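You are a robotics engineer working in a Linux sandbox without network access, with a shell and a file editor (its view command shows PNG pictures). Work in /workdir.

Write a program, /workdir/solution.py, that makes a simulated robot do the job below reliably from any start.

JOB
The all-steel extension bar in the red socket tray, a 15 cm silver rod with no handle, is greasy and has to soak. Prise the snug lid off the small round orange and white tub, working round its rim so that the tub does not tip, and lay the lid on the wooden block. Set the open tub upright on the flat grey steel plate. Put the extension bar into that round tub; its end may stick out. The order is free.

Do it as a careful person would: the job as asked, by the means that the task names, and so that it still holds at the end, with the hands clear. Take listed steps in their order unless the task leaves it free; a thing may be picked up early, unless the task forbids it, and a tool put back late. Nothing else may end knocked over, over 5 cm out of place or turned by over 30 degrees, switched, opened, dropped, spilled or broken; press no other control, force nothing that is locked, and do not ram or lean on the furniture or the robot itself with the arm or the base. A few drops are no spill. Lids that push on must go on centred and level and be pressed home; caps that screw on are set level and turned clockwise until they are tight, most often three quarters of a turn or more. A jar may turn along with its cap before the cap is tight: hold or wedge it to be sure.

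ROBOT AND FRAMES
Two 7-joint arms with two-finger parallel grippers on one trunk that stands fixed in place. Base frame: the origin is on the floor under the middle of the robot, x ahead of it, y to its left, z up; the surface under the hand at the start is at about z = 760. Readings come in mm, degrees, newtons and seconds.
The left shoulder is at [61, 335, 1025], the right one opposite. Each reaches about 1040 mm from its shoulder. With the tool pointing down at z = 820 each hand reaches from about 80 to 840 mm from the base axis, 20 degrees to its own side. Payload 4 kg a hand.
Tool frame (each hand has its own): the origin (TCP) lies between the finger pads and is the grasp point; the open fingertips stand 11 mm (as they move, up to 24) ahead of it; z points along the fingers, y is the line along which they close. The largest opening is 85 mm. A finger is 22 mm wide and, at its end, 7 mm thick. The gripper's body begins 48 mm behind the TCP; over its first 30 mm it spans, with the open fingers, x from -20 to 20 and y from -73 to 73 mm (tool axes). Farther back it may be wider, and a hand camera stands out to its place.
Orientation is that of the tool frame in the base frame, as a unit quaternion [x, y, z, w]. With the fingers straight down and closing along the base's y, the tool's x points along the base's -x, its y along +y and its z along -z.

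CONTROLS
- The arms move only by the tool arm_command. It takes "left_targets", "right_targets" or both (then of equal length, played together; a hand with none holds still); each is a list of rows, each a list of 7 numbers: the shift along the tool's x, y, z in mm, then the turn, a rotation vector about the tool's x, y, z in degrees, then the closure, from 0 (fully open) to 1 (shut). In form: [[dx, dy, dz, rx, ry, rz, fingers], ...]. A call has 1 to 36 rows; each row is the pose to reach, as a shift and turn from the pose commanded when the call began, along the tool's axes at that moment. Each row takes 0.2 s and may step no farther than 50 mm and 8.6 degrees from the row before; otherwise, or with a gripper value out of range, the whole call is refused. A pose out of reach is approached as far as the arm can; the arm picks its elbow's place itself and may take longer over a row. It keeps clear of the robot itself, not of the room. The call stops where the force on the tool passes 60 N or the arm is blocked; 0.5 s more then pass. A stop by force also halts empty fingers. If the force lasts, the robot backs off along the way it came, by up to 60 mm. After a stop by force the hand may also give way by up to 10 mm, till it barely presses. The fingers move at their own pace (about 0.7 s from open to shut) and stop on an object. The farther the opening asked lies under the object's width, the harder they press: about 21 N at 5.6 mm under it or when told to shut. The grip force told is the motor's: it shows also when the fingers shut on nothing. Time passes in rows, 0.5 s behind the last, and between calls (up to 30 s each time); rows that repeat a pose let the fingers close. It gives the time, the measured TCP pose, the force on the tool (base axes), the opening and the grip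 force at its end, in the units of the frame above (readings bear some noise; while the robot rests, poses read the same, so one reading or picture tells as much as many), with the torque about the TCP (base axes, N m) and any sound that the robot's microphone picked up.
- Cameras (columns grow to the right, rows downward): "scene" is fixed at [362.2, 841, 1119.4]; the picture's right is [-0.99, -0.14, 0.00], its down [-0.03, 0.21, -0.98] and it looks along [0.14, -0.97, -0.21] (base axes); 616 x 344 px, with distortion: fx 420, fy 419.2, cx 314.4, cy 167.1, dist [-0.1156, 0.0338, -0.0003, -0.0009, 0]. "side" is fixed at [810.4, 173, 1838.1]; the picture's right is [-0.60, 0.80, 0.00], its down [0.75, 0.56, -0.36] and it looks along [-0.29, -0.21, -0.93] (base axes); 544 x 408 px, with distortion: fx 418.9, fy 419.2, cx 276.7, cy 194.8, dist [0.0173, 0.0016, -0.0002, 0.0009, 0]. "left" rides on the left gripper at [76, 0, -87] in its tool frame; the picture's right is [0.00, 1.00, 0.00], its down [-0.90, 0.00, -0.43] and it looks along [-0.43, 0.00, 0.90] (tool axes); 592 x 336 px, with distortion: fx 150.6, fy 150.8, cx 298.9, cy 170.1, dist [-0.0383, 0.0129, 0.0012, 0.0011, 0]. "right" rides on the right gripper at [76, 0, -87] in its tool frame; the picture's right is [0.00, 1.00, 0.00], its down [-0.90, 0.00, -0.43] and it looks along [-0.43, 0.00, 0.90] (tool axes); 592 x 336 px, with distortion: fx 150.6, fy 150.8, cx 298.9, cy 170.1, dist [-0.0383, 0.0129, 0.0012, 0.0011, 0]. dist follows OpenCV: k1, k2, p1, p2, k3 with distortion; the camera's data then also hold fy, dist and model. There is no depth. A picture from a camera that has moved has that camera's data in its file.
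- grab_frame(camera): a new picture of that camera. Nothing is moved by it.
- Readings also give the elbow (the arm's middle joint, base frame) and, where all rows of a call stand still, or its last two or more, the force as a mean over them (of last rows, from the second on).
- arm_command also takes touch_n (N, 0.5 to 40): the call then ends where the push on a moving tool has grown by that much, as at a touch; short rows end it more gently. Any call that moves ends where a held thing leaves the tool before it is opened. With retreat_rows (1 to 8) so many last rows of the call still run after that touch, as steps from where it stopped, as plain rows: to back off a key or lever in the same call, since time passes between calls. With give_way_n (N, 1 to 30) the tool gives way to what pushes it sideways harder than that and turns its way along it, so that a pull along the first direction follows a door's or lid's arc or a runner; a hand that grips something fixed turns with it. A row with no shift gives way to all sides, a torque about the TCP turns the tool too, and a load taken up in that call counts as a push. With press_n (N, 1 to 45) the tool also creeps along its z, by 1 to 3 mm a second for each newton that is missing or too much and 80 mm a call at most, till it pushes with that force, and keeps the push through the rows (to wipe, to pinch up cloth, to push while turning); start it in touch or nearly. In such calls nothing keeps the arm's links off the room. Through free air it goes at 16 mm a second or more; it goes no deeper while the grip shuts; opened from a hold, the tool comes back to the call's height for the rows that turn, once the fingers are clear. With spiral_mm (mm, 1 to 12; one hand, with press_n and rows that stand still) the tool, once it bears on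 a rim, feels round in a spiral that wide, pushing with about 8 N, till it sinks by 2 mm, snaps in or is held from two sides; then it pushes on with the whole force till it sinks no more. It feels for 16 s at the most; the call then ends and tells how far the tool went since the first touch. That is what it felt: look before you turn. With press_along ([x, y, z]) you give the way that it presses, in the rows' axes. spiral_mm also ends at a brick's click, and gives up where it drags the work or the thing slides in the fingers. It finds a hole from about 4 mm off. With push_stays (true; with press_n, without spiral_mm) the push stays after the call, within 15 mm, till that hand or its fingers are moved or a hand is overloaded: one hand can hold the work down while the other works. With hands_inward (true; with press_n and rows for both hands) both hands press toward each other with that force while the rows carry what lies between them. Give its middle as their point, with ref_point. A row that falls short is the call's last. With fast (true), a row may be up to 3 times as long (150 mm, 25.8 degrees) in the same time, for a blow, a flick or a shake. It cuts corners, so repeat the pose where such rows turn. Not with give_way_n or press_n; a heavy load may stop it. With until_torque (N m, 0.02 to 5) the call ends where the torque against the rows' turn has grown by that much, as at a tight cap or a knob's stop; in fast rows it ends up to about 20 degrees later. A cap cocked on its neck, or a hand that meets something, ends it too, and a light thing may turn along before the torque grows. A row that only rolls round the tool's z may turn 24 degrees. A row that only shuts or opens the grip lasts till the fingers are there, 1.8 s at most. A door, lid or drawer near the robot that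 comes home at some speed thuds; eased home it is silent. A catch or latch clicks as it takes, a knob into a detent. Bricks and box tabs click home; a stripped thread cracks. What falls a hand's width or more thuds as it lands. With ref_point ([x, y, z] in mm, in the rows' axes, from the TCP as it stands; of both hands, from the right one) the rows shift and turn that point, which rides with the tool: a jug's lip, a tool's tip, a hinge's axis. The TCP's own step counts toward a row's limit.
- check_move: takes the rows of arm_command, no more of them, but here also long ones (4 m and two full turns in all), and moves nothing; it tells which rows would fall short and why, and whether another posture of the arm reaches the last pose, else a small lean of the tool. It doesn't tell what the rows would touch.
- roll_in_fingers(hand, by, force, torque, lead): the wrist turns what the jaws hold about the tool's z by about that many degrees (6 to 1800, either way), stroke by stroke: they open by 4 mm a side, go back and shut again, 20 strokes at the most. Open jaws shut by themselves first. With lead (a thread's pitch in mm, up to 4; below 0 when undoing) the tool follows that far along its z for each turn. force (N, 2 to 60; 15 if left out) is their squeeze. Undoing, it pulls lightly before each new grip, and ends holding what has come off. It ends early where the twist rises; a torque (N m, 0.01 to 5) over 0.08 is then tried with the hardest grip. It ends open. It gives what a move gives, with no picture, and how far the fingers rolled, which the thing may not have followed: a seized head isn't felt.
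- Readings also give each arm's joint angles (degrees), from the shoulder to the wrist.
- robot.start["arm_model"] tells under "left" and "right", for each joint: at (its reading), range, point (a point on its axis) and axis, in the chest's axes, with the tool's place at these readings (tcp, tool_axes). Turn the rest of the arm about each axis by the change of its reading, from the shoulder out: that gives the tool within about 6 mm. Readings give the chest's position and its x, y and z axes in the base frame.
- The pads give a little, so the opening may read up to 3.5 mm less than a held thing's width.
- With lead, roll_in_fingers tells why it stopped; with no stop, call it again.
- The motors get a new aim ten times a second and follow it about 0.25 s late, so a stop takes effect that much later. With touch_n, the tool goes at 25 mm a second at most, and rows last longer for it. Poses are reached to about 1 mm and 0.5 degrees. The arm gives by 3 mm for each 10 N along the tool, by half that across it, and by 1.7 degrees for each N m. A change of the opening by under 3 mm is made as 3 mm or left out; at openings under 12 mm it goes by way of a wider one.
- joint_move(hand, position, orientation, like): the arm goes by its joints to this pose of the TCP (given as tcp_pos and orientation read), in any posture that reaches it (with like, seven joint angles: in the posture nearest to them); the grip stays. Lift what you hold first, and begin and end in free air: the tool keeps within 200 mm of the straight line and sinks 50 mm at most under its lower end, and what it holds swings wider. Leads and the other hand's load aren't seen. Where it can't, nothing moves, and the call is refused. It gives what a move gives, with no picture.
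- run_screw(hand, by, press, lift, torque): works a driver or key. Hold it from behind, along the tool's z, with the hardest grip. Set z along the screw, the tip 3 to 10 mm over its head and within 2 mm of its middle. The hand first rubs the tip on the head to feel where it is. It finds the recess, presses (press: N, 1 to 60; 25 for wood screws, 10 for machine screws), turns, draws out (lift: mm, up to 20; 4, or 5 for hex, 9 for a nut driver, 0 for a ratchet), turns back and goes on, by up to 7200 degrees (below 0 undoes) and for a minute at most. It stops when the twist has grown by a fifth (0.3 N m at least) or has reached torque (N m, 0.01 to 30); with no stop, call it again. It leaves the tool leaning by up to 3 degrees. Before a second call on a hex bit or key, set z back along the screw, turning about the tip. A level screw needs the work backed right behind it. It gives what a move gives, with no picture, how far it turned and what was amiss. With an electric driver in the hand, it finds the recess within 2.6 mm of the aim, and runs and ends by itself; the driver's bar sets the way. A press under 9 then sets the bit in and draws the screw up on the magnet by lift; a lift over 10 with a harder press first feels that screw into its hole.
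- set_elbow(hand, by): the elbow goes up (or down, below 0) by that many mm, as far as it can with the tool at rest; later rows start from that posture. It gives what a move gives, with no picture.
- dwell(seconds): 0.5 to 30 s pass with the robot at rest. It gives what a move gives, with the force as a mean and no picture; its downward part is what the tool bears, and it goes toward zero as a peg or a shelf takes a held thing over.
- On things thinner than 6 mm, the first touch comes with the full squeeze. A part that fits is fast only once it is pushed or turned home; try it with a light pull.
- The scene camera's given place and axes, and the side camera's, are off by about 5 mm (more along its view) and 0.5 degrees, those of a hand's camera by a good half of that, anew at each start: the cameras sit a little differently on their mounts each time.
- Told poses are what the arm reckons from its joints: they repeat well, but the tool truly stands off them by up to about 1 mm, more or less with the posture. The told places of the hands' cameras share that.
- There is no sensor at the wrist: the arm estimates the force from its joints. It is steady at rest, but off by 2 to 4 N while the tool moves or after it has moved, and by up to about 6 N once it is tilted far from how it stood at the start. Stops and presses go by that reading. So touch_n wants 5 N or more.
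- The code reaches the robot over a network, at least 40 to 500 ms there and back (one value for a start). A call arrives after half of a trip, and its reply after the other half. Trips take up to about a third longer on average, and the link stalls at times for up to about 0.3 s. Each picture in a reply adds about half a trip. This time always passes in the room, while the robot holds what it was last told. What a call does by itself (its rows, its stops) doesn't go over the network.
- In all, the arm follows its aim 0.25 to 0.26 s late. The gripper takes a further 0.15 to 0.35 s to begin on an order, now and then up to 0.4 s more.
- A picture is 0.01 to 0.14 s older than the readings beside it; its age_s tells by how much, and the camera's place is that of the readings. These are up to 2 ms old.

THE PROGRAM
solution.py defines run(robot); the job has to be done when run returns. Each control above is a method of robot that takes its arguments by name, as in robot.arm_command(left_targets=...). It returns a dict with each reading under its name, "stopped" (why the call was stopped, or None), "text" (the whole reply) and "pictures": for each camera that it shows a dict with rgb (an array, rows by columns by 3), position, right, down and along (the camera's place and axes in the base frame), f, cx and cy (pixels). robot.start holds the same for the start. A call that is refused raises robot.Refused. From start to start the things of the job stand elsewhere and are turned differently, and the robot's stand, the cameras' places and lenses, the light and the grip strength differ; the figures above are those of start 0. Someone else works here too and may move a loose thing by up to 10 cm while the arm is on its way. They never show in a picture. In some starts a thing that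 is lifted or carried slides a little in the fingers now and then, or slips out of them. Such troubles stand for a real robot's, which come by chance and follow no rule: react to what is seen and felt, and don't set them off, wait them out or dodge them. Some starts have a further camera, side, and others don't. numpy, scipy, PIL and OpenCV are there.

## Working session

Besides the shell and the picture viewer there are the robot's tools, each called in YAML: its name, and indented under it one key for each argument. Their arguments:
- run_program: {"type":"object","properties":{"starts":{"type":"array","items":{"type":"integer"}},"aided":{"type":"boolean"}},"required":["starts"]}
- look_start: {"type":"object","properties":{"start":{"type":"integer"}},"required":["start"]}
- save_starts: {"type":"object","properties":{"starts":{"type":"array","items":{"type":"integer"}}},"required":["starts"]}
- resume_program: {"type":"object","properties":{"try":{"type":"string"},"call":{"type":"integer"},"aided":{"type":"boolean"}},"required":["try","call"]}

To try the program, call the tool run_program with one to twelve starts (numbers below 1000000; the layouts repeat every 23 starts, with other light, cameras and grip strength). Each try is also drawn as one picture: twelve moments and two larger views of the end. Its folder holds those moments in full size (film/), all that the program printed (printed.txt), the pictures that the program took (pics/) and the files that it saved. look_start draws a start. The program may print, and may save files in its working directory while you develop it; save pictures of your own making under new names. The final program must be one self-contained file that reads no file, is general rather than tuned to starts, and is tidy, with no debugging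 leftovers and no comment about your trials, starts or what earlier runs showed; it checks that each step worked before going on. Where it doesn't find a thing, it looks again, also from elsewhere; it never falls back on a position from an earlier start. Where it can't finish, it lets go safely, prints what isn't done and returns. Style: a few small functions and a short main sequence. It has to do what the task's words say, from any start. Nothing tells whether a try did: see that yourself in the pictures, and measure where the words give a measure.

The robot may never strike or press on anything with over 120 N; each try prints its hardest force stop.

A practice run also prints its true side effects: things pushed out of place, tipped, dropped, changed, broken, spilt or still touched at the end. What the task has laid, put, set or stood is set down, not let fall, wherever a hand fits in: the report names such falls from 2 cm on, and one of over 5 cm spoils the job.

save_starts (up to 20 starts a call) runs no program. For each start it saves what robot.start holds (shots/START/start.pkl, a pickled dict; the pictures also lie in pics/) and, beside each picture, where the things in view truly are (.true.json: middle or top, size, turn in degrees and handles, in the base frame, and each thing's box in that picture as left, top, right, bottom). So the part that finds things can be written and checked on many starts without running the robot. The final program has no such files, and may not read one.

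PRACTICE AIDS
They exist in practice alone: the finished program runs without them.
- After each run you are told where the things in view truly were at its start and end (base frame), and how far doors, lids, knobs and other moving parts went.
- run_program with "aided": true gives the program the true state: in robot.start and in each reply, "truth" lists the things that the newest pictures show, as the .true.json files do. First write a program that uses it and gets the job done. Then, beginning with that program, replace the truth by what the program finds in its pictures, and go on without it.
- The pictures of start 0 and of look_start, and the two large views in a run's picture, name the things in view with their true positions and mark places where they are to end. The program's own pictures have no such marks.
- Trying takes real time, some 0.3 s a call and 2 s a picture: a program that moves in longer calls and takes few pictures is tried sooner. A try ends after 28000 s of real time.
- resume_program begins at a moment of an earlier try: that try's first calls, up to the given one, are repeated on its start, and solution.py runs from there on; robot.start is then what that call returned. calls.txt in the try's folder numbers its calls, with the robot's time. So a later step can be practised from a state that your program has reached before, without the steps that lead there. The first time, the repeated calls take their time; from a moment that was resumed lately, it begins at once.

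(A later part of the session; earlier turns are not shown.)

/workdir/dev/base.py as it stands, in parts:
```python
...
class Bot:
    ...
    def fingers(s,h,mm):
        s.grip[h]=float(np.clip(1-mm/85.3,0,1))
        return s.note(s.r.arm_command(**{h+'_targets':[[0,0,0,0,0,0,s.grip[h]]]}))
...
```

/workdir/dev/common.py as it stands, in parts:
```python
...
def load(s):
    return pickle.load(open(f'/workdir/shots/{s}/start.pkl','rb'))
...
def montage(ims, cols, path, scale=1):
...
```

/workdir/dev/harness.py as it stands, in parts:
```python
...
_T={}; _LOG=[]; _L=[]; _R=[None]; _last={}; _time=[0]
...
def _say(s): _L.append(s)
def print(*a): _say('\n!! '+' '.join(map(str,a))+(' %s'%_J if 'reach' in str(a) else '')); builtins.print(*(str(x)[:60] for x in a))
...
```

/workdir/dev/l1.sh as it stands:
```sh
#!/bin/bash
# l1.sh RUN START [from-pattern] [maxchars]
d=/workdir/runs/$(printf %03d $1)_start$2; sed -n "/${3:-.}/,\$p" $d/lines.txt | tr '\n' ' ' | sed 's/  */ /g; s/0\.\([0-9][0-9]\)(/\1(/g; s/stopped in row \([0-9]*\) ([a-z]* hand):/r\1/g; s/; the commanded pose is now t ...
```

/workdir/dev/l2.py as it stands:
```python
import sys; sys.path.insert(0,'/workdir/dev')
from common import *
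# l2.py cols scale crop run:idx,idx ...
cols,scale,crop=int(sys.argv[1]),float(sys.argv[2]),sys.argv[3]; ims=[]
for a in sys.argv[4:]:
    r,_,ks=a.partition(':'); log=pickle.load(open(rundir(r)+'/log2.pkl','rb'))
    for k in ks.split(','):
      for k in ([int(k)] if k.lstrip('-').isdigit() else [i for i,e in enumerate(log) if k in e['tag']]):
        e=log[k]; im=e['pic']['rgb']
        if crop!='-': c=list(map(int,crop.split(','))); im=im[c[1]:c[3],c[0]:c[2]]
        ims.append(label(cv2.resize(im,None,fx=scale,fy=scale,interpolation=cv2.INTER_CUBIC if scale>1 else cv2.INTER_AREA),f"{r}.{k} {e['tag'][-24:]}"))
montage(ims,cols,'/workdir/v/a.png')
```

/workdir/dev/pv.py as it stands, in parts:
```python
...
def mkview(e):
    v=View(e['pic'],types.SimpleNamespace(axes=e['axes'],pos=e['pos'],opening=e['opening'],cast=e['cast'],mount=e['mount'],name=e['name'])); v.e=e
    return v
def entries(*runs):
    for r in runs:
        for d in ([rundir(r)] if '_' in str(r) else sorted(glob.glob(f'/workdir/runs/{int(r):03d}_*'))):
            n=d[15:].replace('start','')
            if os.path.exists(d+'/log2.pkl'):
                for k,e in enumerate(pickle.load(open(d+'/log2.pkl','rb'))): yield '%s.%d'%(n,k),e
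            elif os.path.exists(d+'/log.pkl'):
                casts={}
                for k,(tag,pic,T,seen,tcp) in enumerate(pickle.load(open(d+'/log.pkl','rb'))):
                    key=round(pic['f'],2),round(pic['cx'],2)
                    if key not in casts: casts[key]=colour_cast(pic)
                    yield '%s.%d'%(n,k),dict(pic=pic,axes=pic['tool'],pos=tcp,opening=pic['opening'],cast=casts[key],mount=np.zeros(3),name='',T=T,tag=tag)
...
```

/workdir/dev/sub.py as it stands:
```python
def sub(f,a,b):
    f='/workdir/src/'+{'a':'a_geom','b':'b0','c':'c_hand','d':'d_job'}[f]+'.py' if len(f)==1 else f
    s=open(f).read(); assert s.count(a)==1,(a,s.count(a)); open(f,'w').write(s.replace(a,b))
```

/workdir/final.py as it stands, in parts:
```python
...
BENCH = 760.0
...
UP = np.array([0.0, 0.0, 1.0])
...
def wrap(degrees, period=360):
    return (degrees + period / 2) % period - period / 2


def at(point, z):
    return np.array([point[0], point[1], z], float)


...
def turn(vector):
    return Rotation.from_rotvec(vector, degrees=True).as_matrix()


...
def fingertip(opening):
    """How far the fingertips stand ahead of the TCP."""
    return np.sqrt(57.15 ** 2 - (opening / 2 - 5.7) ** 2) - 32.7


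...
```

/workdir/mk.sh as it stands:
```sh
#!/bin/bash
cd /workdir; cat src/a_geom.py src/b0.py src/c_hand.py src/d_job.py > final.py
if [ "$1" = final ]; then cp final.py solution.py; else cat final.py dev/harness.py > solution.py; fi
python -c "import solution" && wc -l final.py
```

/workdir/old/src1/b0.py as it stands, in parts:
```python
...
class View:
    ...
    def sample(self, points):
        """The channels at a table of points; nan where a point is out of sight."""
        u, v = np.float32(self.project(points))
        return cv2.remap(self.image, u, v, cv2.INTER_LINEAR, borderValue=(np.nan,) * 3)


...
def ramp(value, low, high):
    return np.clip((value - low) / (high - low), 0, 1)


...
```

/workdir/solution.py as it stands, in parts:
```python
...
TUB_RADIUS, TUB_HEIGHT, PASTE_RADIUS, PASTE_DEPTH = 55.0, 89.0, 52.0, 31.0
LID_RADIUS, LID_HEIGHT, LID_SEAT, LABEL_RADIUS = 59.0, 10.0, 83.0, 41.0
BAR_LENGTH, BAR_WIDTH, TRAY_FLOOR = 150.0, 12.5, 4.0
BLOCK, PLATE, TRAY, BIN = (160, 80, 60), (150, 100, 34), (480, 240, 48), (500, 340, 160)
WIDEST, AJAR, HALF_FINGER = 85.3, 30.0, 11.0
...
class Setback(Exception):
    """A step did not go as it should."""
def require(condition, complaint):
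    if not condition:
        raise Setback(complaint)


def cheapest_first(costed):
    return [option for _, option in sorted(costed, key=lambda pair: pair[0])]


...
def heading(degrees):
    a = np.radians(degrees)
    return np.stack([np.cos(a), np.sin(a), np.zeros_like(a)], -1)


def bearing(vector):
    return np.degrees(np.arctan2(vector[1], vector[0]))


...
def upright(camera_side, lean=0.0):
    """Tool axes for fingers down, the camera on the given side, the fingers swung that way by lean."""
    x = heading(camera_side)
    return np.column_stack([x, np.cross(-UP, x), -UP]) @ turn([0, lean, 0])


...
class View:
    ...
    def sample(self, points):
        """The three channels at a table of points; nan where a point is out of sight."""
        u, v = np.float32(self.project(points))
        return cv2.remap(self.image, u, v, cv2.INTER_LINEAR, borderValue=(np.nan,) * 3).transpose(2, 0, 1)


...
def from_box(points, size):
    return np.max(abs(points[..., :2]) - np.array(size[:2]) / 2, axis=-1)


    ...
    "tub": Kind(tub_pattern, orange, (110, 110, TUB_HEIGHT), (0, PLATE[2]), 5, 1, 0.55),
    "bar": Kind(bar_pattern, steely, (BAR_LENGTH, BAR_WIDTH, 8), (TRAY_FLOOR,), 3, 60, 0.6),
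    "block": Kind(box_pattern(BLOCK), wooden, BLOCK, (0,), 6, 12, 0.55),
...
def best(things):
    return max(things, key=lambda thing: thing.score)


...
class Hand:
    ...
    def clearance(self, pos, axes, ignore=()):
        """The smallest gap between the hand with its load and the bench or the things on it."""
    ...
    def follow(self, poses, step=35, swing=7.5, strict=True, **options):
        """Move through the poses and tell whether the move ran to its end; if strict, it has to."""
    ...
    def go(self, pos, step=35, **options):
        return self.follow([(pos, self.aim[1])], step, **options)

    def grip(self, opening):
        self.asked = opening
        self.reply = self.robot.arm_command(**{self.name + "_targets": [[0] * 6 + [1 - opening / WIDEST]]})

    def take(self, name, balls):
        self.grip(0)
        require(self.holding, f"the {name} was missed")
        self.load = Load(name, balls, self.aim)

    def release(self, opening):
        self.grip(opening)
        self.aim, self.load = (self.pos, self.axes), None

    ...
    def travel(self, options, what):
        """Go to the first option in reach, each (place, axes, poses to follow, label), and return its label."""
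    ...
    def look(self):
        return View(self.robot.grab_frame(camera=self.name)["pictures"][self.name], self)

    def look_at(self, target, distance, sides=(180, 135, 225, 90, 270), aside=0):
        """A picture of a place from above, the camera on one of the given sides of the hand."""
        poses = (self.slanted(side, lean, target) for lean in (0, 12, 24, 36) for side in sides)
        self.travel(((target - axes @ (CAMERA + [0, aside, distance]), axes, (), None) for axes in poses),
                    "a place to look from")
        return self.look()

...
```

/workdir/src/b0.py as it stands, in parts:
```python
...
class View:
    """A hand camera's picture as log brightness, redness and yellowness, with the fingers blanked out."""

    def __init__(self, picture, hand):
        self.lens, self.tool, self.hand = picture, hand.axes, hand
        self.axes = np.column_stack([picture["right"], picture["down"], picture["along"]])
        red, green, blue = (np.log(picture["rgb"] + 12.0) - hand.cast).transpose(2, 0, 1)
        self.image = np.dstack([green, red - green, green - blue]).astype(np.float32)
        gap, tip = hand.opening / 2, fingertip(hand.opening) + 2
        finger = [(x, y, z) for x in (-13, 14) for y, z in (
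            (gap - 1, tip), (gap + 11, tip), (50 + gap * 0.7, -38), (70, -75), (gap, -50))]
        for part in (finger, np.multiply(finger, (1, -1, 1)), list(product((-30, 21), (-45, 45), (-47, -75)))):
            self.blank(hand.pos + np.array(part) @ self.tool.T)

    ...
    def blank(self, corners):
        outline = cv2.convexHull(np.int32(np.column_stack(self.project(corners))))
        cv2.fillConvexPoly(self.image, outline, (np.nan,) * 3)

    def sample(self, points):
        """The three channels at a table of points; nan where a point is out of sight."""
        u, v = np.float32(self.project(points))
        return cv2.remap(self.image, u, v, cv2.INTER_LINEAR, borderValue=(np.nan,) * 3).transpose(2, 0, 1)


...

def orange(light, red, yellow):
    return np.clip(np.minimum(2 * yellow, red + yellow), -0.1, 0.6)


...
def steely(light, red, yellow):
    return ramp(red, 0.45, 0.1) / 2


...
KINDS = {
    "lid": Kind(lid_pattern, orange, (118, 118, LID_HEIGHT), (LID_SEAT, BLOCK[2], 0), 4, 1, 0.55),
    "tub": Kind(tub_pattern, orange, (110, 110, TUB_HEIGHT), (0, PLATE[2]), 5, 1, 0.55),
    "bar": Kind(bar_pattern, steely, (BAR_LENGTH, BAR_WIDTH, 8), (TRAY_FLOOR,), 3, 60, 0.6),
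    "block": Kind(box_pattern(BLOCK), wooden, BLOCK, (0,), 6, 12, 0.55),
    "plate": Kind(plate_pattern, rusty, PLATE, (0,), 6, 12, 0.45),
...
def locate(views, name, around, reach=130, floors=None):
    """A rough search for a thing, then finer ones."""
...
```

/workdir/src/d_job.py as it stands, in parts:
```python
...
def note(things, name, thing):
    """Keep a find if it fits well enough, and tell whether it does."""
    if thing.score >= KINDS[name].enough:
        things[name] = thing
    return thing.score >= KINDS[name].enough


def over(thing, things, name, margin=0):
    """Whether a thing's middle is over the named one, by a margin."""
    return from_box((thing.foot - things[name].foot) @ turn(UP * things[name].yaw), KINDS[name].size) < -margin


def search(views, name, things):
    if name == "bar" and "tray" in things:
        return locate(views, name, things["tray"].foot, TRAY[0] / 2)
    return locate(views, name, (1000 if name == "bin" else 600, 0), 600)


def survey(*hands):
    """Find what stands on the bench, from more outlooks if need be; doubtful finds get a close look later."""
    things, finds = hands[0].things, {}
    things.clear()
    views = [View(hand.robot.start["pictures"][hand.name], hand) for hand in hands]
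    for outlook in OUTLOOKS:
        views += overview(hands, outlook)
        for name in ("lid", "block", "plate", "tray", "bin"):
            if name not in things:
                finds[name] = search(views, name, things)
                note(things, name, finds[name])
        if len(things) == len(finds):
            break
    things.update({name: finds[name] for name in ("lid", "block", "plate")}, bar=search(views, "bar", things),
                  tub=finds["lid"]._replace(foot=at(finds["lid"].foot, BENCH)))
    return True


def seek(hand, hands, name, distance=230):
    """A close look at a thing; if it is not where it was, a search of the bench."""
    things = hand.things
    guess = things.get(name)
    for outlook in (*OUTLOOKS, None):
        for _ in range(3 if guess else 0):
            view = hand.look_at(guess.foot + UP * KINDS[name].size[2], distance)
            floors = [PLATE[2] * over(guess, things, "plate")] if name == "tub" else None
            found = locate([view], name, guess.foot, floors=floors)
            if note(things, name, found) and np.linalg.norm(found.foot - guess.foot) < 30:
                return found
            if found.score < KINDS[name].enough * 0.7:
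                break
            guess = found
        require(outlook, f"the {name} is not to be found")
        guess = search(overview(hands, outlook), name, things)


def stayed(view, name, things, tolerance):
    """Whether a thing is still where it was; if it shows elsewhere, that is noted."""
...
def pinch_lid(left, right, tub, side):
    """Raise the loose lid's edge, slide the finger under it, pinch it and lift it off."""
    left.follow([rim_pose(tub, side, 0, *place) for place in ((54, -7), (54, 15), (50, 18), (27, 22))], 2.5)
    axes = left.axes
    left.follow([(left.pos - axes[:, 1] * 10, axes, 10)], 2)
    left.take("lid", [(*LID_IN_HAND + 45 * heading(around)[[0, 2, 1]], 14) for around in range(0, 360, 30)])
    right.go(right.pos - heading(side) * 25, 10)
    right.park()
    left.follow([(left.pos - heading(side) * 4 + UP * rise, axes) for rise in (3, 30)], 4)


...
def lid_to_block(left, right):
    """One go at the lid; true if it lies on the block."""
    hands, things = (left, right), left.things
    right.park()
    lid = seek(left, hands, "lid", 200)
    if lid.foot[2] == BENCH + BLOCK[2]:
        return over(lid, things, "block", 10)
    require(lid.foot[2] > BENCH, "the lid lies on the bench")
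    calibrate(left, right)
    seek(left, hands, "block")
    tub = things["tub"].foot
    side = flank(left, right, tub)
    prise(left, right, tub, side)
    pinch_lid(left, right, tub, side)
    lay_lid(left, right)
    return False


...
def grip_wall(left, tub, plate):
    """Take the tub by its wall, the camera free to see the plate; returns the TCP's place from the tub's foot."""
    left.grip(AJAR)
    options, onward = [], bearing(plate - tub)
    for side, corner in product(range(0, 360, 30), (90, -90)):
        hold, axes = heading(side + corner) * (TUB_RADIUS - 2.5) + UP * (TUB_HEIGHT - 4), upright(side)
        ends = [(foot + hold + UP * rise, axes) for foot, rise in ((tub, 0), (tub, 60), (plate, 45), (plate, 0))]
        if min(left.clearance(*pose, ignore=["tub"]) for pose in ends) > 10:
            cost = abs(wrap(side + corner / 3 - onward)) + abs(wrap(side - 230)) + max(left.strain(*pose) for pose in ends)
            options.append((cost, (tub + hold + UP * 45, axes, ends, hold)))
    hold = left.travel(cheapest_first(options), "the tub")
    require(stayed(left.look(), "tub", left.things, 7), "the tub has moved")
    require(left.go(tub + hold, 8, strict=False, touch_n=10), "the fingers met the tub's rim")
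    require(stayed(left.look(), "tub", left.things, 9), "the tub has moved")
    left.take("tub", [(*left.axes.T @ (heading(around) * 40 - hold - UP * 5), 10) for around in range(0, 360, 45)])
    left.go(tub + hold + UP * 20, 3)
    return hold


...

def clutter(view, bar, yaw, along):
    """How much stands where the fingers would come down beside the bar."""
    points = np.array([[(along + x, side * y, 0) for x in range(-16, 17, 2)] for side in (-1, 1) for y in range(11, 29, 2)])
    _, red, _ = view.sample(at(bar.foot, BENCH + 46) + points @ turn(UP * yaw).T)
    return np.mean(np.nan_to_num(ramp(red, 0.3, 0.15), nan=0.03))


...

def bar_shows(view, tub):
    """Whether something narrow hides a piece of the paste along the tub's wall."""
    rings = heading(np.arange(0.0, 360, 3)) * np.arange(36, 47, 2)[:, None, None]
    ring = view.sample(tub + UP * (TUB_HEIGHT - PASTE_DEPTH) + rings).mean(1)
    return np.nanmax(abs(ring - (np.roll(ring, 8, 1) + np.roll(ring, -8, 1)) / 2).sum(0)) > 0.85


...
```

View /workdir/runs/031_start21/film.png

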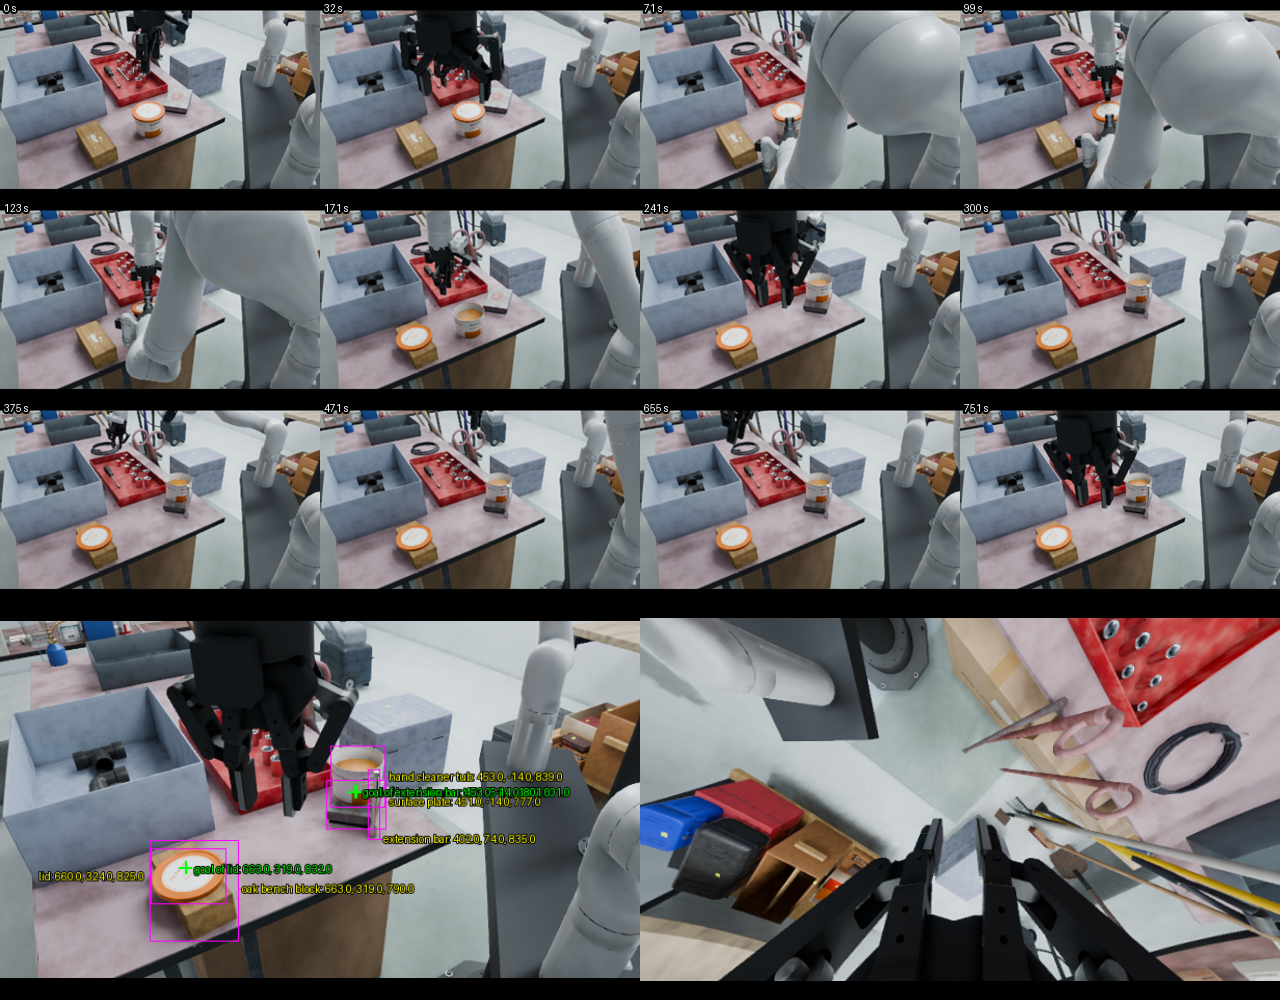

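```bash
cd /workdir && python dev/l2.py 3 1 90,0,510,336 31_21:34,35,36,37,38 31_22:30
```

```text
(no output)
```

View /workdir/v/a.png

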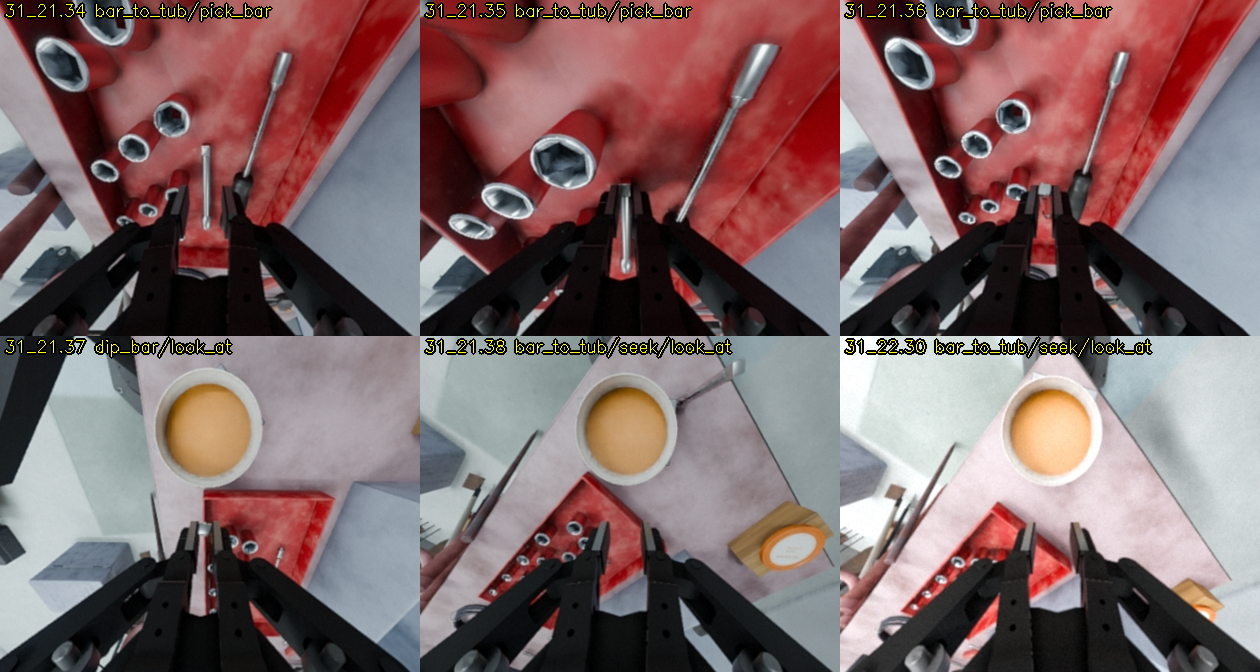

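```bash
cd /workdir && grep -h '^<pick_bar' runs/02[6-9]_*/lines.txt runs/03*/lines.txt | grep -o 'overhang.*' | sed -E 's/\{bar [0-9,-]* (t[0-9]*)\}/\1/g; s/overhang //g; s/\[stop.*/SLIP/; s/\[.*//; s/  */ /g' | sort | uniq -c | sort -rn | awk '{$1=$1"x"; printf "%s| ", $0}'; echo; cd dev; cat > t_barhand.py <<'EOF'
from pv import *
for n,e in entries(26,27,28,29):
    if e['tag'].endswith('dip_bar/look_at'):
        t=e['T']['extension bar']; c=(np.array(t['centre'])-e['pos'])@e['axes']
        print(n,c.round().astype(int)[[0,2]],'t',t['tilt'],int(np.degrees(np.arccos(-e['axes'][2,2]))),end=' | ')
EOF
python t_barhand.py
```

```text
3x 73 t5 73 op 11.2| 3x 73 t1 73 op 11.2| 3x 71 71 op 10.8| 2x 75 t6 75 op 11.2| 2x 73 t2 73 op 11.2| 2x 73 t1 73 op 11.3| 2x 73 t0 73 op 11.1| 2x 73 73 op 11.2| 2x 73 73 op 10.9| 2x 71 t4 71 op 10.8| 2x 71 t1 71 op 11.2| 1x 77 t1 77 op 11.2| 1x 77 SLIP| 1x 77 77 op 11.3| 1x 75 t5 75 op 10.8| 1x 75 t3 75 op 11.2| 1x 75 t2 75 op 11.2| 1x 75 t1 75 op 11.0| 1x 75 t1 73 op 11.0| 1x 75 t0 75 op 10.8| 1x 75 t0 75 op 10.6| 1x 75 SLIP| 1x 73 t77 71 op 10.8| 1x 73 t7 71 op 11.2| 1x 73 t5 71 op 11.2| 1x 73 t2 73 op 10.9| 1x 73 t2 73 op 10.8| 1x 73 t12 73 op 10.6| 1x 73 t0 73 op 11.3| 1x 73 t0 73 op 11.2| 1x 73 t0 71 op 10.8| 1x 73 SLIP| 1x 73 73 op 10.8| 1x 73 73 op 10.7| 1x 71 t4 71 op 10.9| 1x 71 t13 71 op 10.8| 1x 71 t11 SLIP| 1x 71 t1 71 op 10.8| 1x 71 t1 71 op 10.7| 1x 71 t0 73 op 11.2| 1x 71 t0 73 op 11.0| 1x 71 t0 71 op 11.3| 1x 71 t0 71 op 11.1| 1x 71 t0 71 op 10.8| 1x 71 73 op 11.3| 1x 71 -5 op 11.2| 1x 67 t1 65 op 17.9| 1x 63 t4 63 op 17.9| 1x 41 t11 SLIP| 1x 29 SLIP| 1x 21 t4 73 op 10.7| 
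26_26.31 [-16  16] t 2 0 | 26_34.32 [-18  15] t 1 0 | 26_46.36 [-14  17] t 1 0 | 26_48.31 [-12  25] t 20 0 | 26_71.39 [-13  20] t 12 0 | 27_10.31 [-15  17] t 0 0 | 27_26.31 [-16  17] t 1 0 | 27_28.32 [-18  16] t 1 0 | 27_34.32 [-17  17] t 0 0 | 27_4.31 [-17  20] t 11 0 | 27_46.37 [-27  18] t 13 0 | 27_49.31 [-16  17] t 2 0 | 27_71.31 [-12  20] t 12 0 | 28_2.55 [-15  22] t 11 0 | 28_28.41 [-16  18] t 4 0 | 28_34.45 [-17  16] t 13 0 | 28_4.44 [-15  19] t 77 0 | 28_46.32 [-13  18] t 2 0 | 28_50.40 [-17  22] t 10 0 | 28_51.37 [-63   2] t 20 0 | 28_52.33 [-17  21] t 12 0 | 28_54.31 [-17  21] t 10 0 | 28_56.31 [-15  17] t 0 0 | 28_57.32 [-18  17] t 1 0 | 29_2.31 [-14  21] t 12 0 | 29_28.31 [-18  18] t 1 0 | 29_34.39 [-42  16] t 1 0 | 29_4.40 [-15  23] t 13 0 | 29_46.31 [-14  16] t 1 0 | 29_50.44 [-16  21] t 10 0 | 29_52.33 [-19  22] t 13 0 | 29_55.31 [-13  17] t 0 0 | 29_69.31 [-17  17] t 0 0 | 29_72.31 [-14  17] t 1 0 | 29_73.31 [-19  22] t 11 0 | 29_74.42 [-32  17] t 3 0 | 
```

```bash
cd /workdir/dev && cat > t_grip.py <<'EOF'
from pv import *
import re
for d in sorted(glob.glob('/workdir/runs/02[89]_*')+glob.glob('/workdir/runs/031_*')):
    L=pickle.load(open(d+'/log2.pkl','rb')); txt=open(d+'/lines.txt').read()
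    stops=[int(x) for x in re.findall(r'stop#(\d+) stopped in row \d+ \(right hand\): the held',txt)]
    for k,e in enumerate(L):
        if e['tag'].endswith('pick_bar') and e['opening']<20 and e['pos'][2]<810:
            lean=np.degrees(np.arccos(-e['axes'][2,2])); tip=e['pos']+e['axes'][:,2]*fingertip(e['opening'])
            s=[x-e['call'] for x in stops if 0<x-e['call']<8]
            print('%s.%d op%.1f z%.1f l%d %s'%(d[15:].replace('start',''),k,e['opening'],tip[2]-764-11*np.sin(np.radians(lean)),round(lean),'SLIP%s'%s if s else ''),end='| ')
EOF
python t_grip.py; cd ..; sed -n '128,136p' runs/031_start22/calls.txt
```

```text
28_2.53 op11.2 z2.8 l10 | 28_28.39 op11.1 z1.6 l0 | 28_34.37 op11.2 z2.3 l0 SLIP[1]| 28_34.43 op10.8 z0.5 l0 | 28_4.34 op11.2 z1.0 l10 SLIP[4]| 28_4.42 op10.8 z0.5 l0 | 28_46.30 op10.6 z1.4 l0 | 28_50.38 op11.3 z1.1 l10 | 28_51.35 op17.9 z6.5 l21 | 28_52.31 op11.2 z1.3 l10 | 28_54.29 op11.2 z1.6 l10 | 28_56.29 op11.1 z1.8 l0 | 28_57.30 op10.8 z1.2 l0 | 29_2.29 op11.2 z2.1 l10 | 29_28.29 op11.1 z2.0 l0 | 29_34.30 op11.2 z1.8 l0 SLIP[1]| 29_34.37 op11.2 z0.7 l0 | 29_4.38 op11.2 z3.5 l10 | 29_46.29 op11.0 z1.4 l0 | 29_50.42 op11.3 z1.9 l10 | 29_52.31 op10.8 z2.2 l10 | 29_55.29 op11.2 z1.6 l0 | 29_69.29 op11.3 z2.0 l0 | 29_72.29 op11.2 z1.9 l0 | 29_73.29 op11.3 z1.4 l10 | 29_74.40 op10.9 z1.8 l0 | 31_12.36 op11.3 z1.9 l0 SLIP[4]| 31_12.44 op10.8 z0.8 l0 | 31_13.29 op11.2 z1.6 l0 | 31_14.29 op10.9 z0.5 l0 | 128 208.8 s grab_frame
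129 212.4 s arm_command
130 213.6 s arm_command
131 213.7 s grab_frame
132 215.2 s arm_command
133 216.6 s arm_command
134 218.3 s arm_command
135 218.4 s check_move
136 221.7 s arm_command/workdir/dev/t_grip.py:8: RuntimeWarning: invalid value encountered in arccos
  lean=np.degrees(np.arccos(-e['axes'][2,2])); tip=e['pos']+e['axes'][:,2]*fingertip(e['opening'])
Traceback (most recent call last):
  File "/workdir/dev/t_grip.py", line 10, in <module>
    print('%s.%d op%.1f z%.1f l%d %s'%(d[15:].replace('start',''),k,e['opening'],tip[2]-764-11*np.sin(np.radians(lean)),round(lean),'SLIP%s'%s if s else ''),end='| ')
                                                                                                                        ~~~~~^^^^^^
ValueError: cannot convert float NaN to integer
```

```bash
cd /workdir/dev && sed -i "s/np.arccos(-e\['axes'\]\[2,2\])/np.arccos(min(1,-e['axes'][2,2]))/; s#glob.glob('/workdir/runs/02\[89\]_\*')+##" t_grip.py && python t_grip.py; cd ..; for a in "28 34" "29 34" "27 46" "28 4"; do set -- $a; dev/l1.sh $1 $2 '^<pick_bar' 520; done
```

```text
31_12.36 op11.3 z1.9 l0 SLIP[4]| 31_12.44 op10.8 z0.8 l0 | 31_13.29 op11.2 z1.6 l0 | 31_14.29 op10.9 z0.5 l0 | 31_15.29 op10.8 z0.8 l0 | 31_16.29 op11.2 z1.4 l10 | 31_17.29 op10.8 z1.5 l0 | 31_18.29 op11.3 z2.2 l10 SLIP[1]| 31_18.35 op11.3 z1.8 l10 | 31_19.29 op11.2 z2.1 l0 | 31_20.29 op10.7 z0.9 l0 SLIP[1]| 31_20.35 op10.7 z1.1 l0 | 31_21.35 op11.2 z1.1 l10 | 31_22.29 op10.8 z0.5 l0 SLIP[1]| 31_22.35 op10.8 z0.9 l0 | <pick_bar #165 253s> bar35:85(-1,0) bar36:82(0,0) overhang 71 {bar 712,-262,773 t11} [stop#176 r5 the held thing left the tool;] !! Setback: the right hand was stopped (r5 the held thing left the tool) <bar_to_tub #178 269s> tub38:90(-3,0^34) bar40:82(-1,1) <pick_bar #185 277s>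 bar41:79(0,0) bar42:79(3,-2) overhang 71 {bar 712,-262,845 t13} overhang 71 op 10.8 [8, 55, 3, 52, -3, 72, 130] <dip_bar #197 290s> {bar 414,-187,951 t13} tub45:86(-3,1^34) {bar 335,-99,973 t53} {bar 336,-100,862 t53} [stop#203 r24 the force
<pick_bar #125 206s> bar28:86(0,0) bar29:83(5,-4) {bar 745,-289,773 t0} overhang 29 [stop#136 r5 the held thing left the tool;] !! Setback: the right hand was stopped (r5 the held thing left the tool) <bar_to_tub #138 223s> tub31:90(-2,-1^34) bar33:87(0,-1) bar34:83(0,1) <pick_bar #148 233s> bar35:85(1,-1) bar36:84(6,-6) overhang 71 {bar 743,-290,844 t1} overhang 71 op 11.2 [10, 57, 11, 48, -9, 75, 135] <dip_bar #160 248s> {bar 433,-202,950 t1} tub39:91(-2,0^34) {bar 337,-97,972 t52} {bar 337,-97,864 t52} [stop#166
<pick_bar #119 250s> bar27:74(3,-4) bar28:80(9,-11) {bar 771,-248,773 t0} overhang 41 {bar 765,-248,773 t11} [stop#130 r7 the held thing left the tool;] !! Setback: the right hand was stopped (r7 the held thing left the tool) <bar_to_tub #132 272s> tub30:92(-2,-1^34) bar32:76(2,-4) <pick_bar #139 283s> bar33:76(2,-4) bar34:78(10,-12) overhang 73 {bar 764,-249,842 t12} overhang 73 op 10.6 [5, 65, -12, 31, 10, 83, 123] <dip_bar #151 302s> {bar 430,-134,948 t13} tub37:90(-2,-1^34) {bar 344,-38,971 t57} {bar 344,-38,86
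<pick_bar #140 234s> bar32:73(4,-1) bar33:82(10,-8) overhang 73 {bar 785,-189,844 t1} overhang 73 op 11.2 [12, 67, -14, 27, 22, 81, 115] <dip_bar #152 247s> {bar 740,-128,772 t81} [stop#154 r6 the held thing left the tool;] !! Setback: the right hand was stopped (r6 the held thing left the tool) <bar_to_tub #155 250s> tub36:93(-1,0^34) bar38:82(1,-1) bar39:79(-1,-3) <pick_bar #165 260s> bar40:81(1,-3) bar41:78(4,-7) {bar 740,-128,772 t78} overhang 73 {bar 741,-126,841 t77} overhang 71 op 10.8 [15, 68, -14, 23, 13, 
```

```bash
cd /workdir/dev && cat > t_red.py <<'EOF'
from pv import *
ims=[]
for s in (0,2,3,6,7,11):
    e=pickle.load(open(f'/workdir/runs/030_start{s}/log2.pkl','rb'))[-2]; v=mkview(e); im=np.nan_to_num(v.image)[0:230,190:400]
    red=im[...,1]; closed=cv2.morphologyEx(cv2.GaussianBlur(red,(0,0),1),cv2.MORPH_CLOSE,np.ones((17,17)))
    a=np.uint8(np.clip(red*600+60,0,255)); b=np.uint8(np.clip((closed-red)/np.maximum(closed,.08),0,1)*255)
    ims.append(np.dstack([np.vstack([a,b])]*3))
    print(s,'bench %.2f'%np.median(red[10:40,160:200]),'cols',red[40,98:122:2].round(2))
montage(ims,6,'/workdir/v/a.png')
EOF
python t_red.py
```

```text
0 bench 0.08 cols [ 0.06  0.06  0.05  0.06  0.07  0.04  0.   -0.01  0.01  0.02  0.07  0.07]
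2 bench 0.10 cols [0.48 0.27 0.1  0.03 0.01 0.   0.01 0.09 0.1  0.09 0.1  0.09]
3 bench 0.08 cols [ 0.07  0.18  0.46  0.74  0.31  0.07  0.02 -0.   -0.03  0.24  0.98  0.85]
6 bench 0.12 cols [0.06 0.07 0.08 0.07 0.05 0.03 0.05 0.07 0.08 0.07 0.07 0.07]
7 bench 0.12 cols [ 0.09  0.08  0.07  0.03  0.   -0.02  0.02  0.08  0.09  0.1   0.11  0.11]
11 bench 0.09 cols [ 0.12  0.11  0.1   0.04  0.01 -0.01 -0.05 -0.01  0.1   0.09  0.07  0.08]
```

View /workdir/v/a.png

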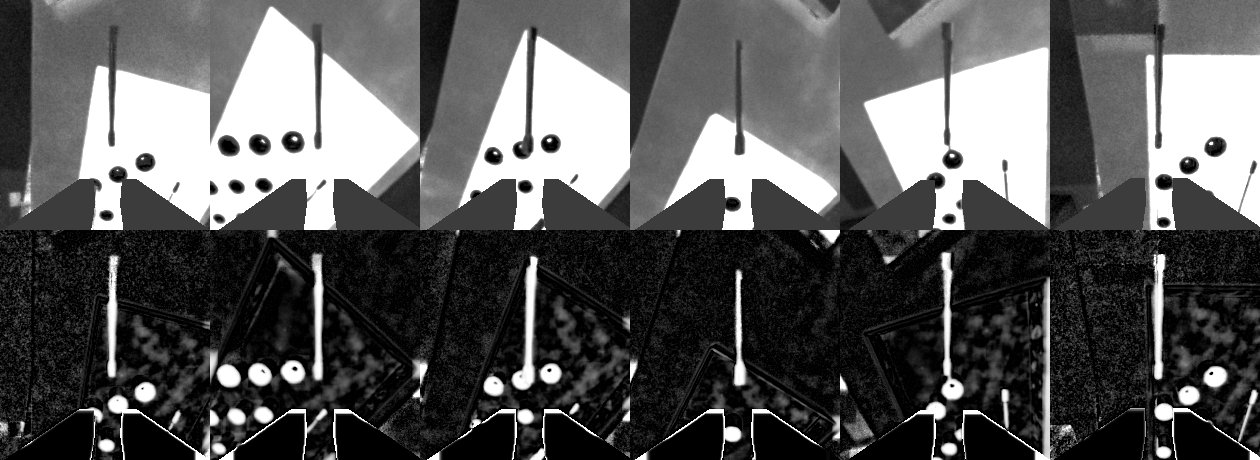

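```bash
cd /workdir && cp -r src src_bak_031 && cat > /tmp/e3.py <<'EOF'
import sys; sys.path.insert(0,'dev')
from sub import sub
sub('b','''    """A hand camera's picture as log brightness, redness and yellowness, with the fingers blanked out."""
''','''    """A hand camera's picture with the fingers blanked out.

    Its channels are log brightness, redness, yellowness, and how much greyer a narrow thing is than its ground.
    """
''')
sub('b','''        self.image = np.dstack([green, red - green, green - blue]).astype(np.float32)
''','''        ground = cv2.morphologyEx(cv2.GaussianBlur(red - green, (0, 0), 1), cv2.MORPH_CLOSE, np.ones((21, 21)))
        ground = np.minimum(ground, 0.45)
        steel = np.clip((ground - red + green) / np.maximum(0.8 * ground, 0.08), 0, 1)
        self.image = np.dstack([green, red - green, green - blue, steel]).astype(np.float32)
''')
s=open('src/b0.py').read()
s=s.replace('(np.nan,) * 3','(np.nan,) * 4').replace('(light, red, yellow)','(light, red, yellow, steel)').replace('The three channels','The channels').replace('return ramp(red, 0.45, 0.1) / 2','return steel / 2')
open('src/b0.py','w').write(s)
EOF
python /tmp/e3.py && ./mk.sh && cd dev && cat > t_bar2.py <<'EOF'
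from pv import *
from multiprocessing import Pool
old=KINDS['bar']._replace(shade=lambda l,r,y,s: ramp(r,.45,.1)/2)
KINDS['old']=old
def job(a):
    n,e=a; v=mkview(e); t=e['T']['extension bar']; c=at(t['centre'],BENCH+4)
    if t['centre'][2]>780 or e['opening']<20: return None
    d=np.linalg.norm(v.pos-c); out=[]
    for k in('old','bar'):
        f=locate([v],k,c); err=(f.foot-c)@turn(UP*t['yaw']); out+=[f.score,err[0],err[1],wrap(f.yaw-t['yaw'],180)]
    v.blank(np.array([c+UP*z+np.array([x,y,0])@turn(UP*t['yaw']).T for x in(-78,78) for y in(-9,9) for z in(0,16)]))
    v.image[np.isnan(v.image[...,0])&~np.isnan(mkview(e).image[...,0])]=(0,.6,0,0)
    out+=[locate([v],k,c).score for k in('old','bar')]
    return n,d,out
E=[(n,e) for n,e in entries(28,29) if ('pick_bar' in e['tag']) and 'extension bar' in e['T']]
R=[r for r in Pool(8).map(job,E) if r]
for lo,hi in((0,190),(190,300)):
    A=np.array([o for n,d,o in R if lo<d<=hi]); print(lo,hi,len(A)); 
    for q in(0,10,50,90,100): print(q,np.percentile(A,q,axis=0).round(2))
EOF
nproc; time python t_bar2.py
```

```text
885 final.py
2
0 190 0Traceback (most recent call last):
  File "/workdir/dev/t_bar2.py", line 19, in <module>
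    for q in(0,10,50,90,100): print(q,np.percentile(A,q,axis=0).round(2))
                                      ~~~~~~~~~~~~~^^^^^^^^^^^^
    return _quantile_unchecked(
        a, q, axis, out, overwrite_input, method, keepdims, weights)
    return _ureduce(a,
                    func=_quantile_ureduce_func,
    ...<5 lines>...
                    overwrite_input=overwrite_input,
                    method=method)
    r = func(a, **kwargs)
    result = _quantile(arr,
                       quantiles=q,
    ...<2 lines>...
                       out=out,
                       weights=wgt)
    slices_having_nans = np.isnan(arr[-1, ...])
                                  ~~~^^^^^^^^^
IndexError: index -1 is out of bounds for axis 0 with size 0

real	0m56.251s
user	1m46.440s
sys	0m1.286s
```

```bash
cd /workdir/dev && sed -i "s/for lo,hi in((0,190),(190,300)):/pickle.dump(R,open('\/tmp\/R.pkl','wb')); np.set_printoptions(suppress=True,linewidth=150)\nfor lo,hi in((0,215),(215,300)):/; s/Pool(8)/Pool(2)/" t_bar2.py && python t_bar2.py 2>&1 | tail -14
```

```text
0 215 29
0 [  0.75 -15.93  -2.54  -0.38   0.76 -15.83  -2.52  -0.38   0.44   0.44]
10 [  0.78 -12.4   -2.26   0.     0.79 -11.87  -2.2    0.     0.49   0.49]
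50 [ 0.83 -7.45  0.    0.38  0.83 -7.35 -0.    0.38  0.68  0.7 ]
90 [ 0.84 -5.    1.5   0.59  0.84 -4.89  1.5   0.6   0.73  0.74]
100 [ 0.84 -2.48  2.26  2.    0.85 -2.18  2.26  1.81  0.74  0.75]
215 300 27
0 [  0.69  -5.09 -42.49  -4.5    0.71  -4.87 -42.42  -4.5    0.44   0.4 ]
10 [ 0.73 -4.47 -3.01 -0.09  0.74 -4.09 -3.   -0.09  0.46  0.46]
50 [ 0.77 -1.63 -0.    0.38  0.77 -1.42  0.    0.38  0.47  0.48]
90 [0.85 0.28 0.75 0.75 0.86 0.31 0.75 0.75 0.5  0.5 ]
100 [  0.86 102.68   1.23   2.56   0.87 102.69   1.26   2.56   0.69   0.71]
```

```bash
cd /workdir && cat > /tmp/e4.py <<'EOF'
import sys; sys.path.insert(0,'dev')
from sub import sub
s=open('src/d_job.py').read()
a,b=s.index('def clutter'),s.index('def bar_shows')
s=s[:a]+'''def fix_bar(right, guess):
    """A view from above, and the bar's middle and direction; a second view tells if it lies raised or aslant."""
    inward = guess.yaw if heading(guess.yaw) @ (right.shoulder - guess.foot) > 0 else guess.yaw + 180
    beside, above = (right.look_at(guess.foot, 220, (inward, inward + 20), aside) for aside in (80, 0))
    other, bar = (locate([view], "bar", guess.foot) for view in (beside, above))
    require(note(right.things, "bar", bar), "the bar is out of sight")
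    ray = bar.foot + UP * BAR_RISE - above.pos
    plane = np.cross(other.foot + UP * BAR_RISE - beside.pos, heading(other.yaw))
    middle = above.pos + ray * (plane @ (beside.pos - above.pos)) / (plane @ ray)
    along = np.cross(plane, np.cross(ray, heading(bar.yaw)))
    if other.score < 0.5 or not 24 < middle[2] - BENCH < 75:
        level = BENCH + BAR_RISE + TRAY_FLOOR * over(bar.foot, right.things, "tray")
        middle, along = above.pos + ray * (level - above.pos[2]) / ray[2], heading(bar.yaw)
    return above, middle, along * np.sign(along @ heading(inward)) / np.linalg.norm(along)


def clutter(view, tray, place, yaw):
    """How much of the tray's rim, and of what stands in the tray, is where the fingers would come down."""
    patch = np.array([[(x, side * y, 0) for x in range(-16, 17, 2)] for side in (-1, 1) for y in range(11, 29, 2)])
    points = at(place, BENCH + TRAY[2] - 2) + patch @ turn(UP * yaw).T
    outside = from_box((points - tray.foot) @ turn(UP * tray.yaw), TRAY)
    not_red = np.nan_to_num(ramp(view.sample(points)[1], 0.3, 0.15), nan=0.03)
    return np.mean(np.where(outside < -8, not_red, outside < 8))


def grip_options(right, view, middle, inward):
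    """Ways to grip the bar near its middle where nothing stands beside it, the best first."""
    options = []
    for sense, offset, lean in product((1, -1), range(2, 63, 4), (0, 10, 20)):
        along = sense * inward
        axes, held = upright(bearing(along), -sense * lean), middle + along * offset
        floor = BENCH + TRAY_FLOOR * over(held, right.things, "tray")
        tip = at(held, max(held[2] - 22, floor + 1.5 + HALF_FINGER * np.sin(np.radians(lean))))
        pos = tip - axes[:, 2] * fingertip(BAR_WIDTH)
        cost = (400 * clutter(view, right.things["tray"], held + inward * lean / 2, bearing(along))
                + abs(offset - 18) / 2 + lean / 2 + 8 * (sense < 0) - 60 * along[2])
        if right.clearance(pos + UP * 20, axes, ignore=["tray"]) > 8:
            options.append((cost, (pos + UP * 65, axes, [(pos, axes), (pos + UP * 90, axes)], (pos, held, along))))
    return cheapest_first(options)


def overhang(view, held, along):
    """How far the gripped bar stands out of the fingers on the camera's side."""
    reach = np.arange(12, BAR_LENGTH, 2)
    steel = view.sample(held + reach[None, :, None] * along)[3, 0]
    return reach[np.argmax(np.cumsum(np.nan_to_num(steel, nan=0.4) - 0.4))]


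def pick_bar(right, guess):
    """Pick the bar up; returns where it is held and its direction, in the tool frame, and its longer part's length."""
    right.grip(28)
    pos, held, along = right.travel(grip_options(right, *fix_bar(right, guess)), "the bar")
    require(right.go(pos, 8, strict=False, touch_n=10) or right.pos[2] < pos[2] + 4, "the fingers met something")
    right.grip(0)
    length = BAR_LENGTH - overhang(right.look(), held, along)
    held, along = right.axes.T @ (held - pos) * [1, 0, 1], right.axes.T @ along
    balls = [(*held - along * (length - reach), 10) for reach in range(5, int(BAR_LENGTH), 20)]
    swung_down = [(*held + UP * reach, 10) for reach in range(20, int(length) + 5, 20) if length > 115]
    right.take("bar", balls + swung_down)
    require(8 < right.opening < 20 and length > 62, "the bar is not well in the fingers")
    right.go(pos + UP * 70, 10)
    return held, along, length


def dip_bar(right, held, along, length):
    """Stand the bar's end on the tub's floor and let go; so steeply that it would also fit if it hung straight down."""
    for _ in range(3):
        tub = right.things["tub"].foot
        view = right.look_at(tub + UP * TUB_HEIGHT, max(170, 2 * length - 20), (135, 120, 150, 180, 90))
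        if stayed(view, "tub", right.things, 5):
            break
    else:
        raise Setback("the tub is not where it was")
    options, pitch = [], np.degrees(np.arccos(57 / max(length, 93)) + np.arcsin(along[2]))
    for side in (120, 135, 105, 150, 90, 165, 180, 75, 60):
        axes = upright(side, pitch)
        pos = tub - heading(side) * 22 + UP * 9 - axes @ (held - along * length)
        if right.clearance(pos + UP * 20, axes, ignore=["tub"]) > 10:
            options.append((pos + UP * 105, axes, [(pos, axes), (pos - axes[:, 2] * 70, axes)], pos))
    pos = right.travel(options, "into the tub")
    right.go(pos - UP * 12, 5, strict=False, touch_n=6)
    require(right.holding and right.pos[2] < pos[2] + 45, "the bar did not go down into the tub")
    right.release(26)
    right.go(right.pos - right.axes[:, 2] * 70, 10)


'''+s[b:]
open('src/d_job.py','w').write(s)
sub('d','''def over(thing, things, name, margin=0):
    """Whether a thing's middle is over the named one, by a margin."""
    return from_box((thing.foot - things[name].foot)''','''def over(place, things, name, margin=0):
    """Whether a place is over the named thing, by a margin."""
    return from_box((place - things[name].foot)''')
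sub('d','over(guess, things, "plate")','over(guess.foot, things, "plate")')
sub('d','over(lid, things, "block", 10)','over(lid.foot, things, "block", 10)')
sub('d','''    if name == "bar" and "tray" in things:
        return locate(views, name, things["tray"].foot, TRAY[0] / 2)
''','''    if name == "bar":
        return best(locate(views, name, things[near].foot, TRAY[0] / 2) for near in ("tray", "plate"))
''')
sub('d','''    things.update({name: finds[name] for name in ("lid", "block", "plate")}, bar=search(views, "bar", things),
                  tub=finds["lid"]._replace(foot=at(finds["lid"].foot, BENCH)))
''','''    things.update({name: finds[name] for name in ("lid", "block", "plate", "tray")})
    things["tub"] = finds["lid"]._replace(foot=at(finds["lid"].foot, BENCH))
    things["bar"] = locate(views, "bar", things["tray"].foot, TRAY[0] / 2)
''')
sub('d','+ rings).mean(1)','+ rings)[:3].mean(1)')
sub('a','BAR_LENGTH, BAR_WIDTH, TRAY_FLOOR = 150.0, 12.5, 4.0','BAR_LENGTH, BAR_WIDTH, BAR_RISE, TRAY_FLOOR = 150.0, 12.5, 8.0, 4.0')
sub('b','(BAR_LENGTH, BAR_WIDTH, 8)','(BAR_LENGTH, BAR_WIDTH, BAR_RISE)')
sub('c','''    def take(self, name, balls):
        self.grip(0)
        require''','''    def take(self, name, balls):
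        """Count on a thing in the shut fingers."""
        require''')
sub('d','''    left.take("lid"''','''    left.grip(0)
    left.take("lid"''')
sub('d','''    left.take("tub"''','''    left.grip(0)
    left.take("tub"''')
EOF
python /tmp/e4.py && cat >> dev/harness.py <<'EOF'
_fb=fix_bar
def fix_bar(*a):
    v,m,al=r=_fb(*a); t=_T.get('extension bar')
    _say('fix z%d s%d'%(m[2],np.degrees(np.arcsin(al[2])))+(' err%s'%((m-t['centre'])@turn(UP*bearing(al))).round().astype(int) if t else '')); return r
_go=grip_options
def grip_options(right,view,m,al):
    r=_go(right,view,m,al); _say('opts%d best%d'%(len(r),(r[0][3][1]-m)@al if r else 0)); return r
EOF
./mk.sh; cat > dev/drop2.py <<'EOF'

_dip=dip_bar; _n=[0]
def dip_bar(right,*a):
    _n[0]+=1
    if _n[0]>1: return _dip(right,*a)
    things=right.things; rng=np.random.default_rng(int(abs(right.pos[0]*1000)))
    goal = at(things['tub'].foot, BENCH+205); d=goal-right.pos
    s = rng.uniform(.3,1-135/np.linalg.norm(d[:2]))
    right.follow([(at(right.pos,BENCH+170),right.axes),(at(right.pos+d*s+rng.normal(0,25,3),BENCH+190),turn(UP*rng.uniform(-20,20))@right.axes)],25,strict=False)
    right.grip(20); right.reply=right.robot.dwell(seconds=1.5); right.grip(0)
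    raise Setback('dropped on purpose')
EOF
cat dev/drop2.py >> solution.py
```

```text
905 final.py
```

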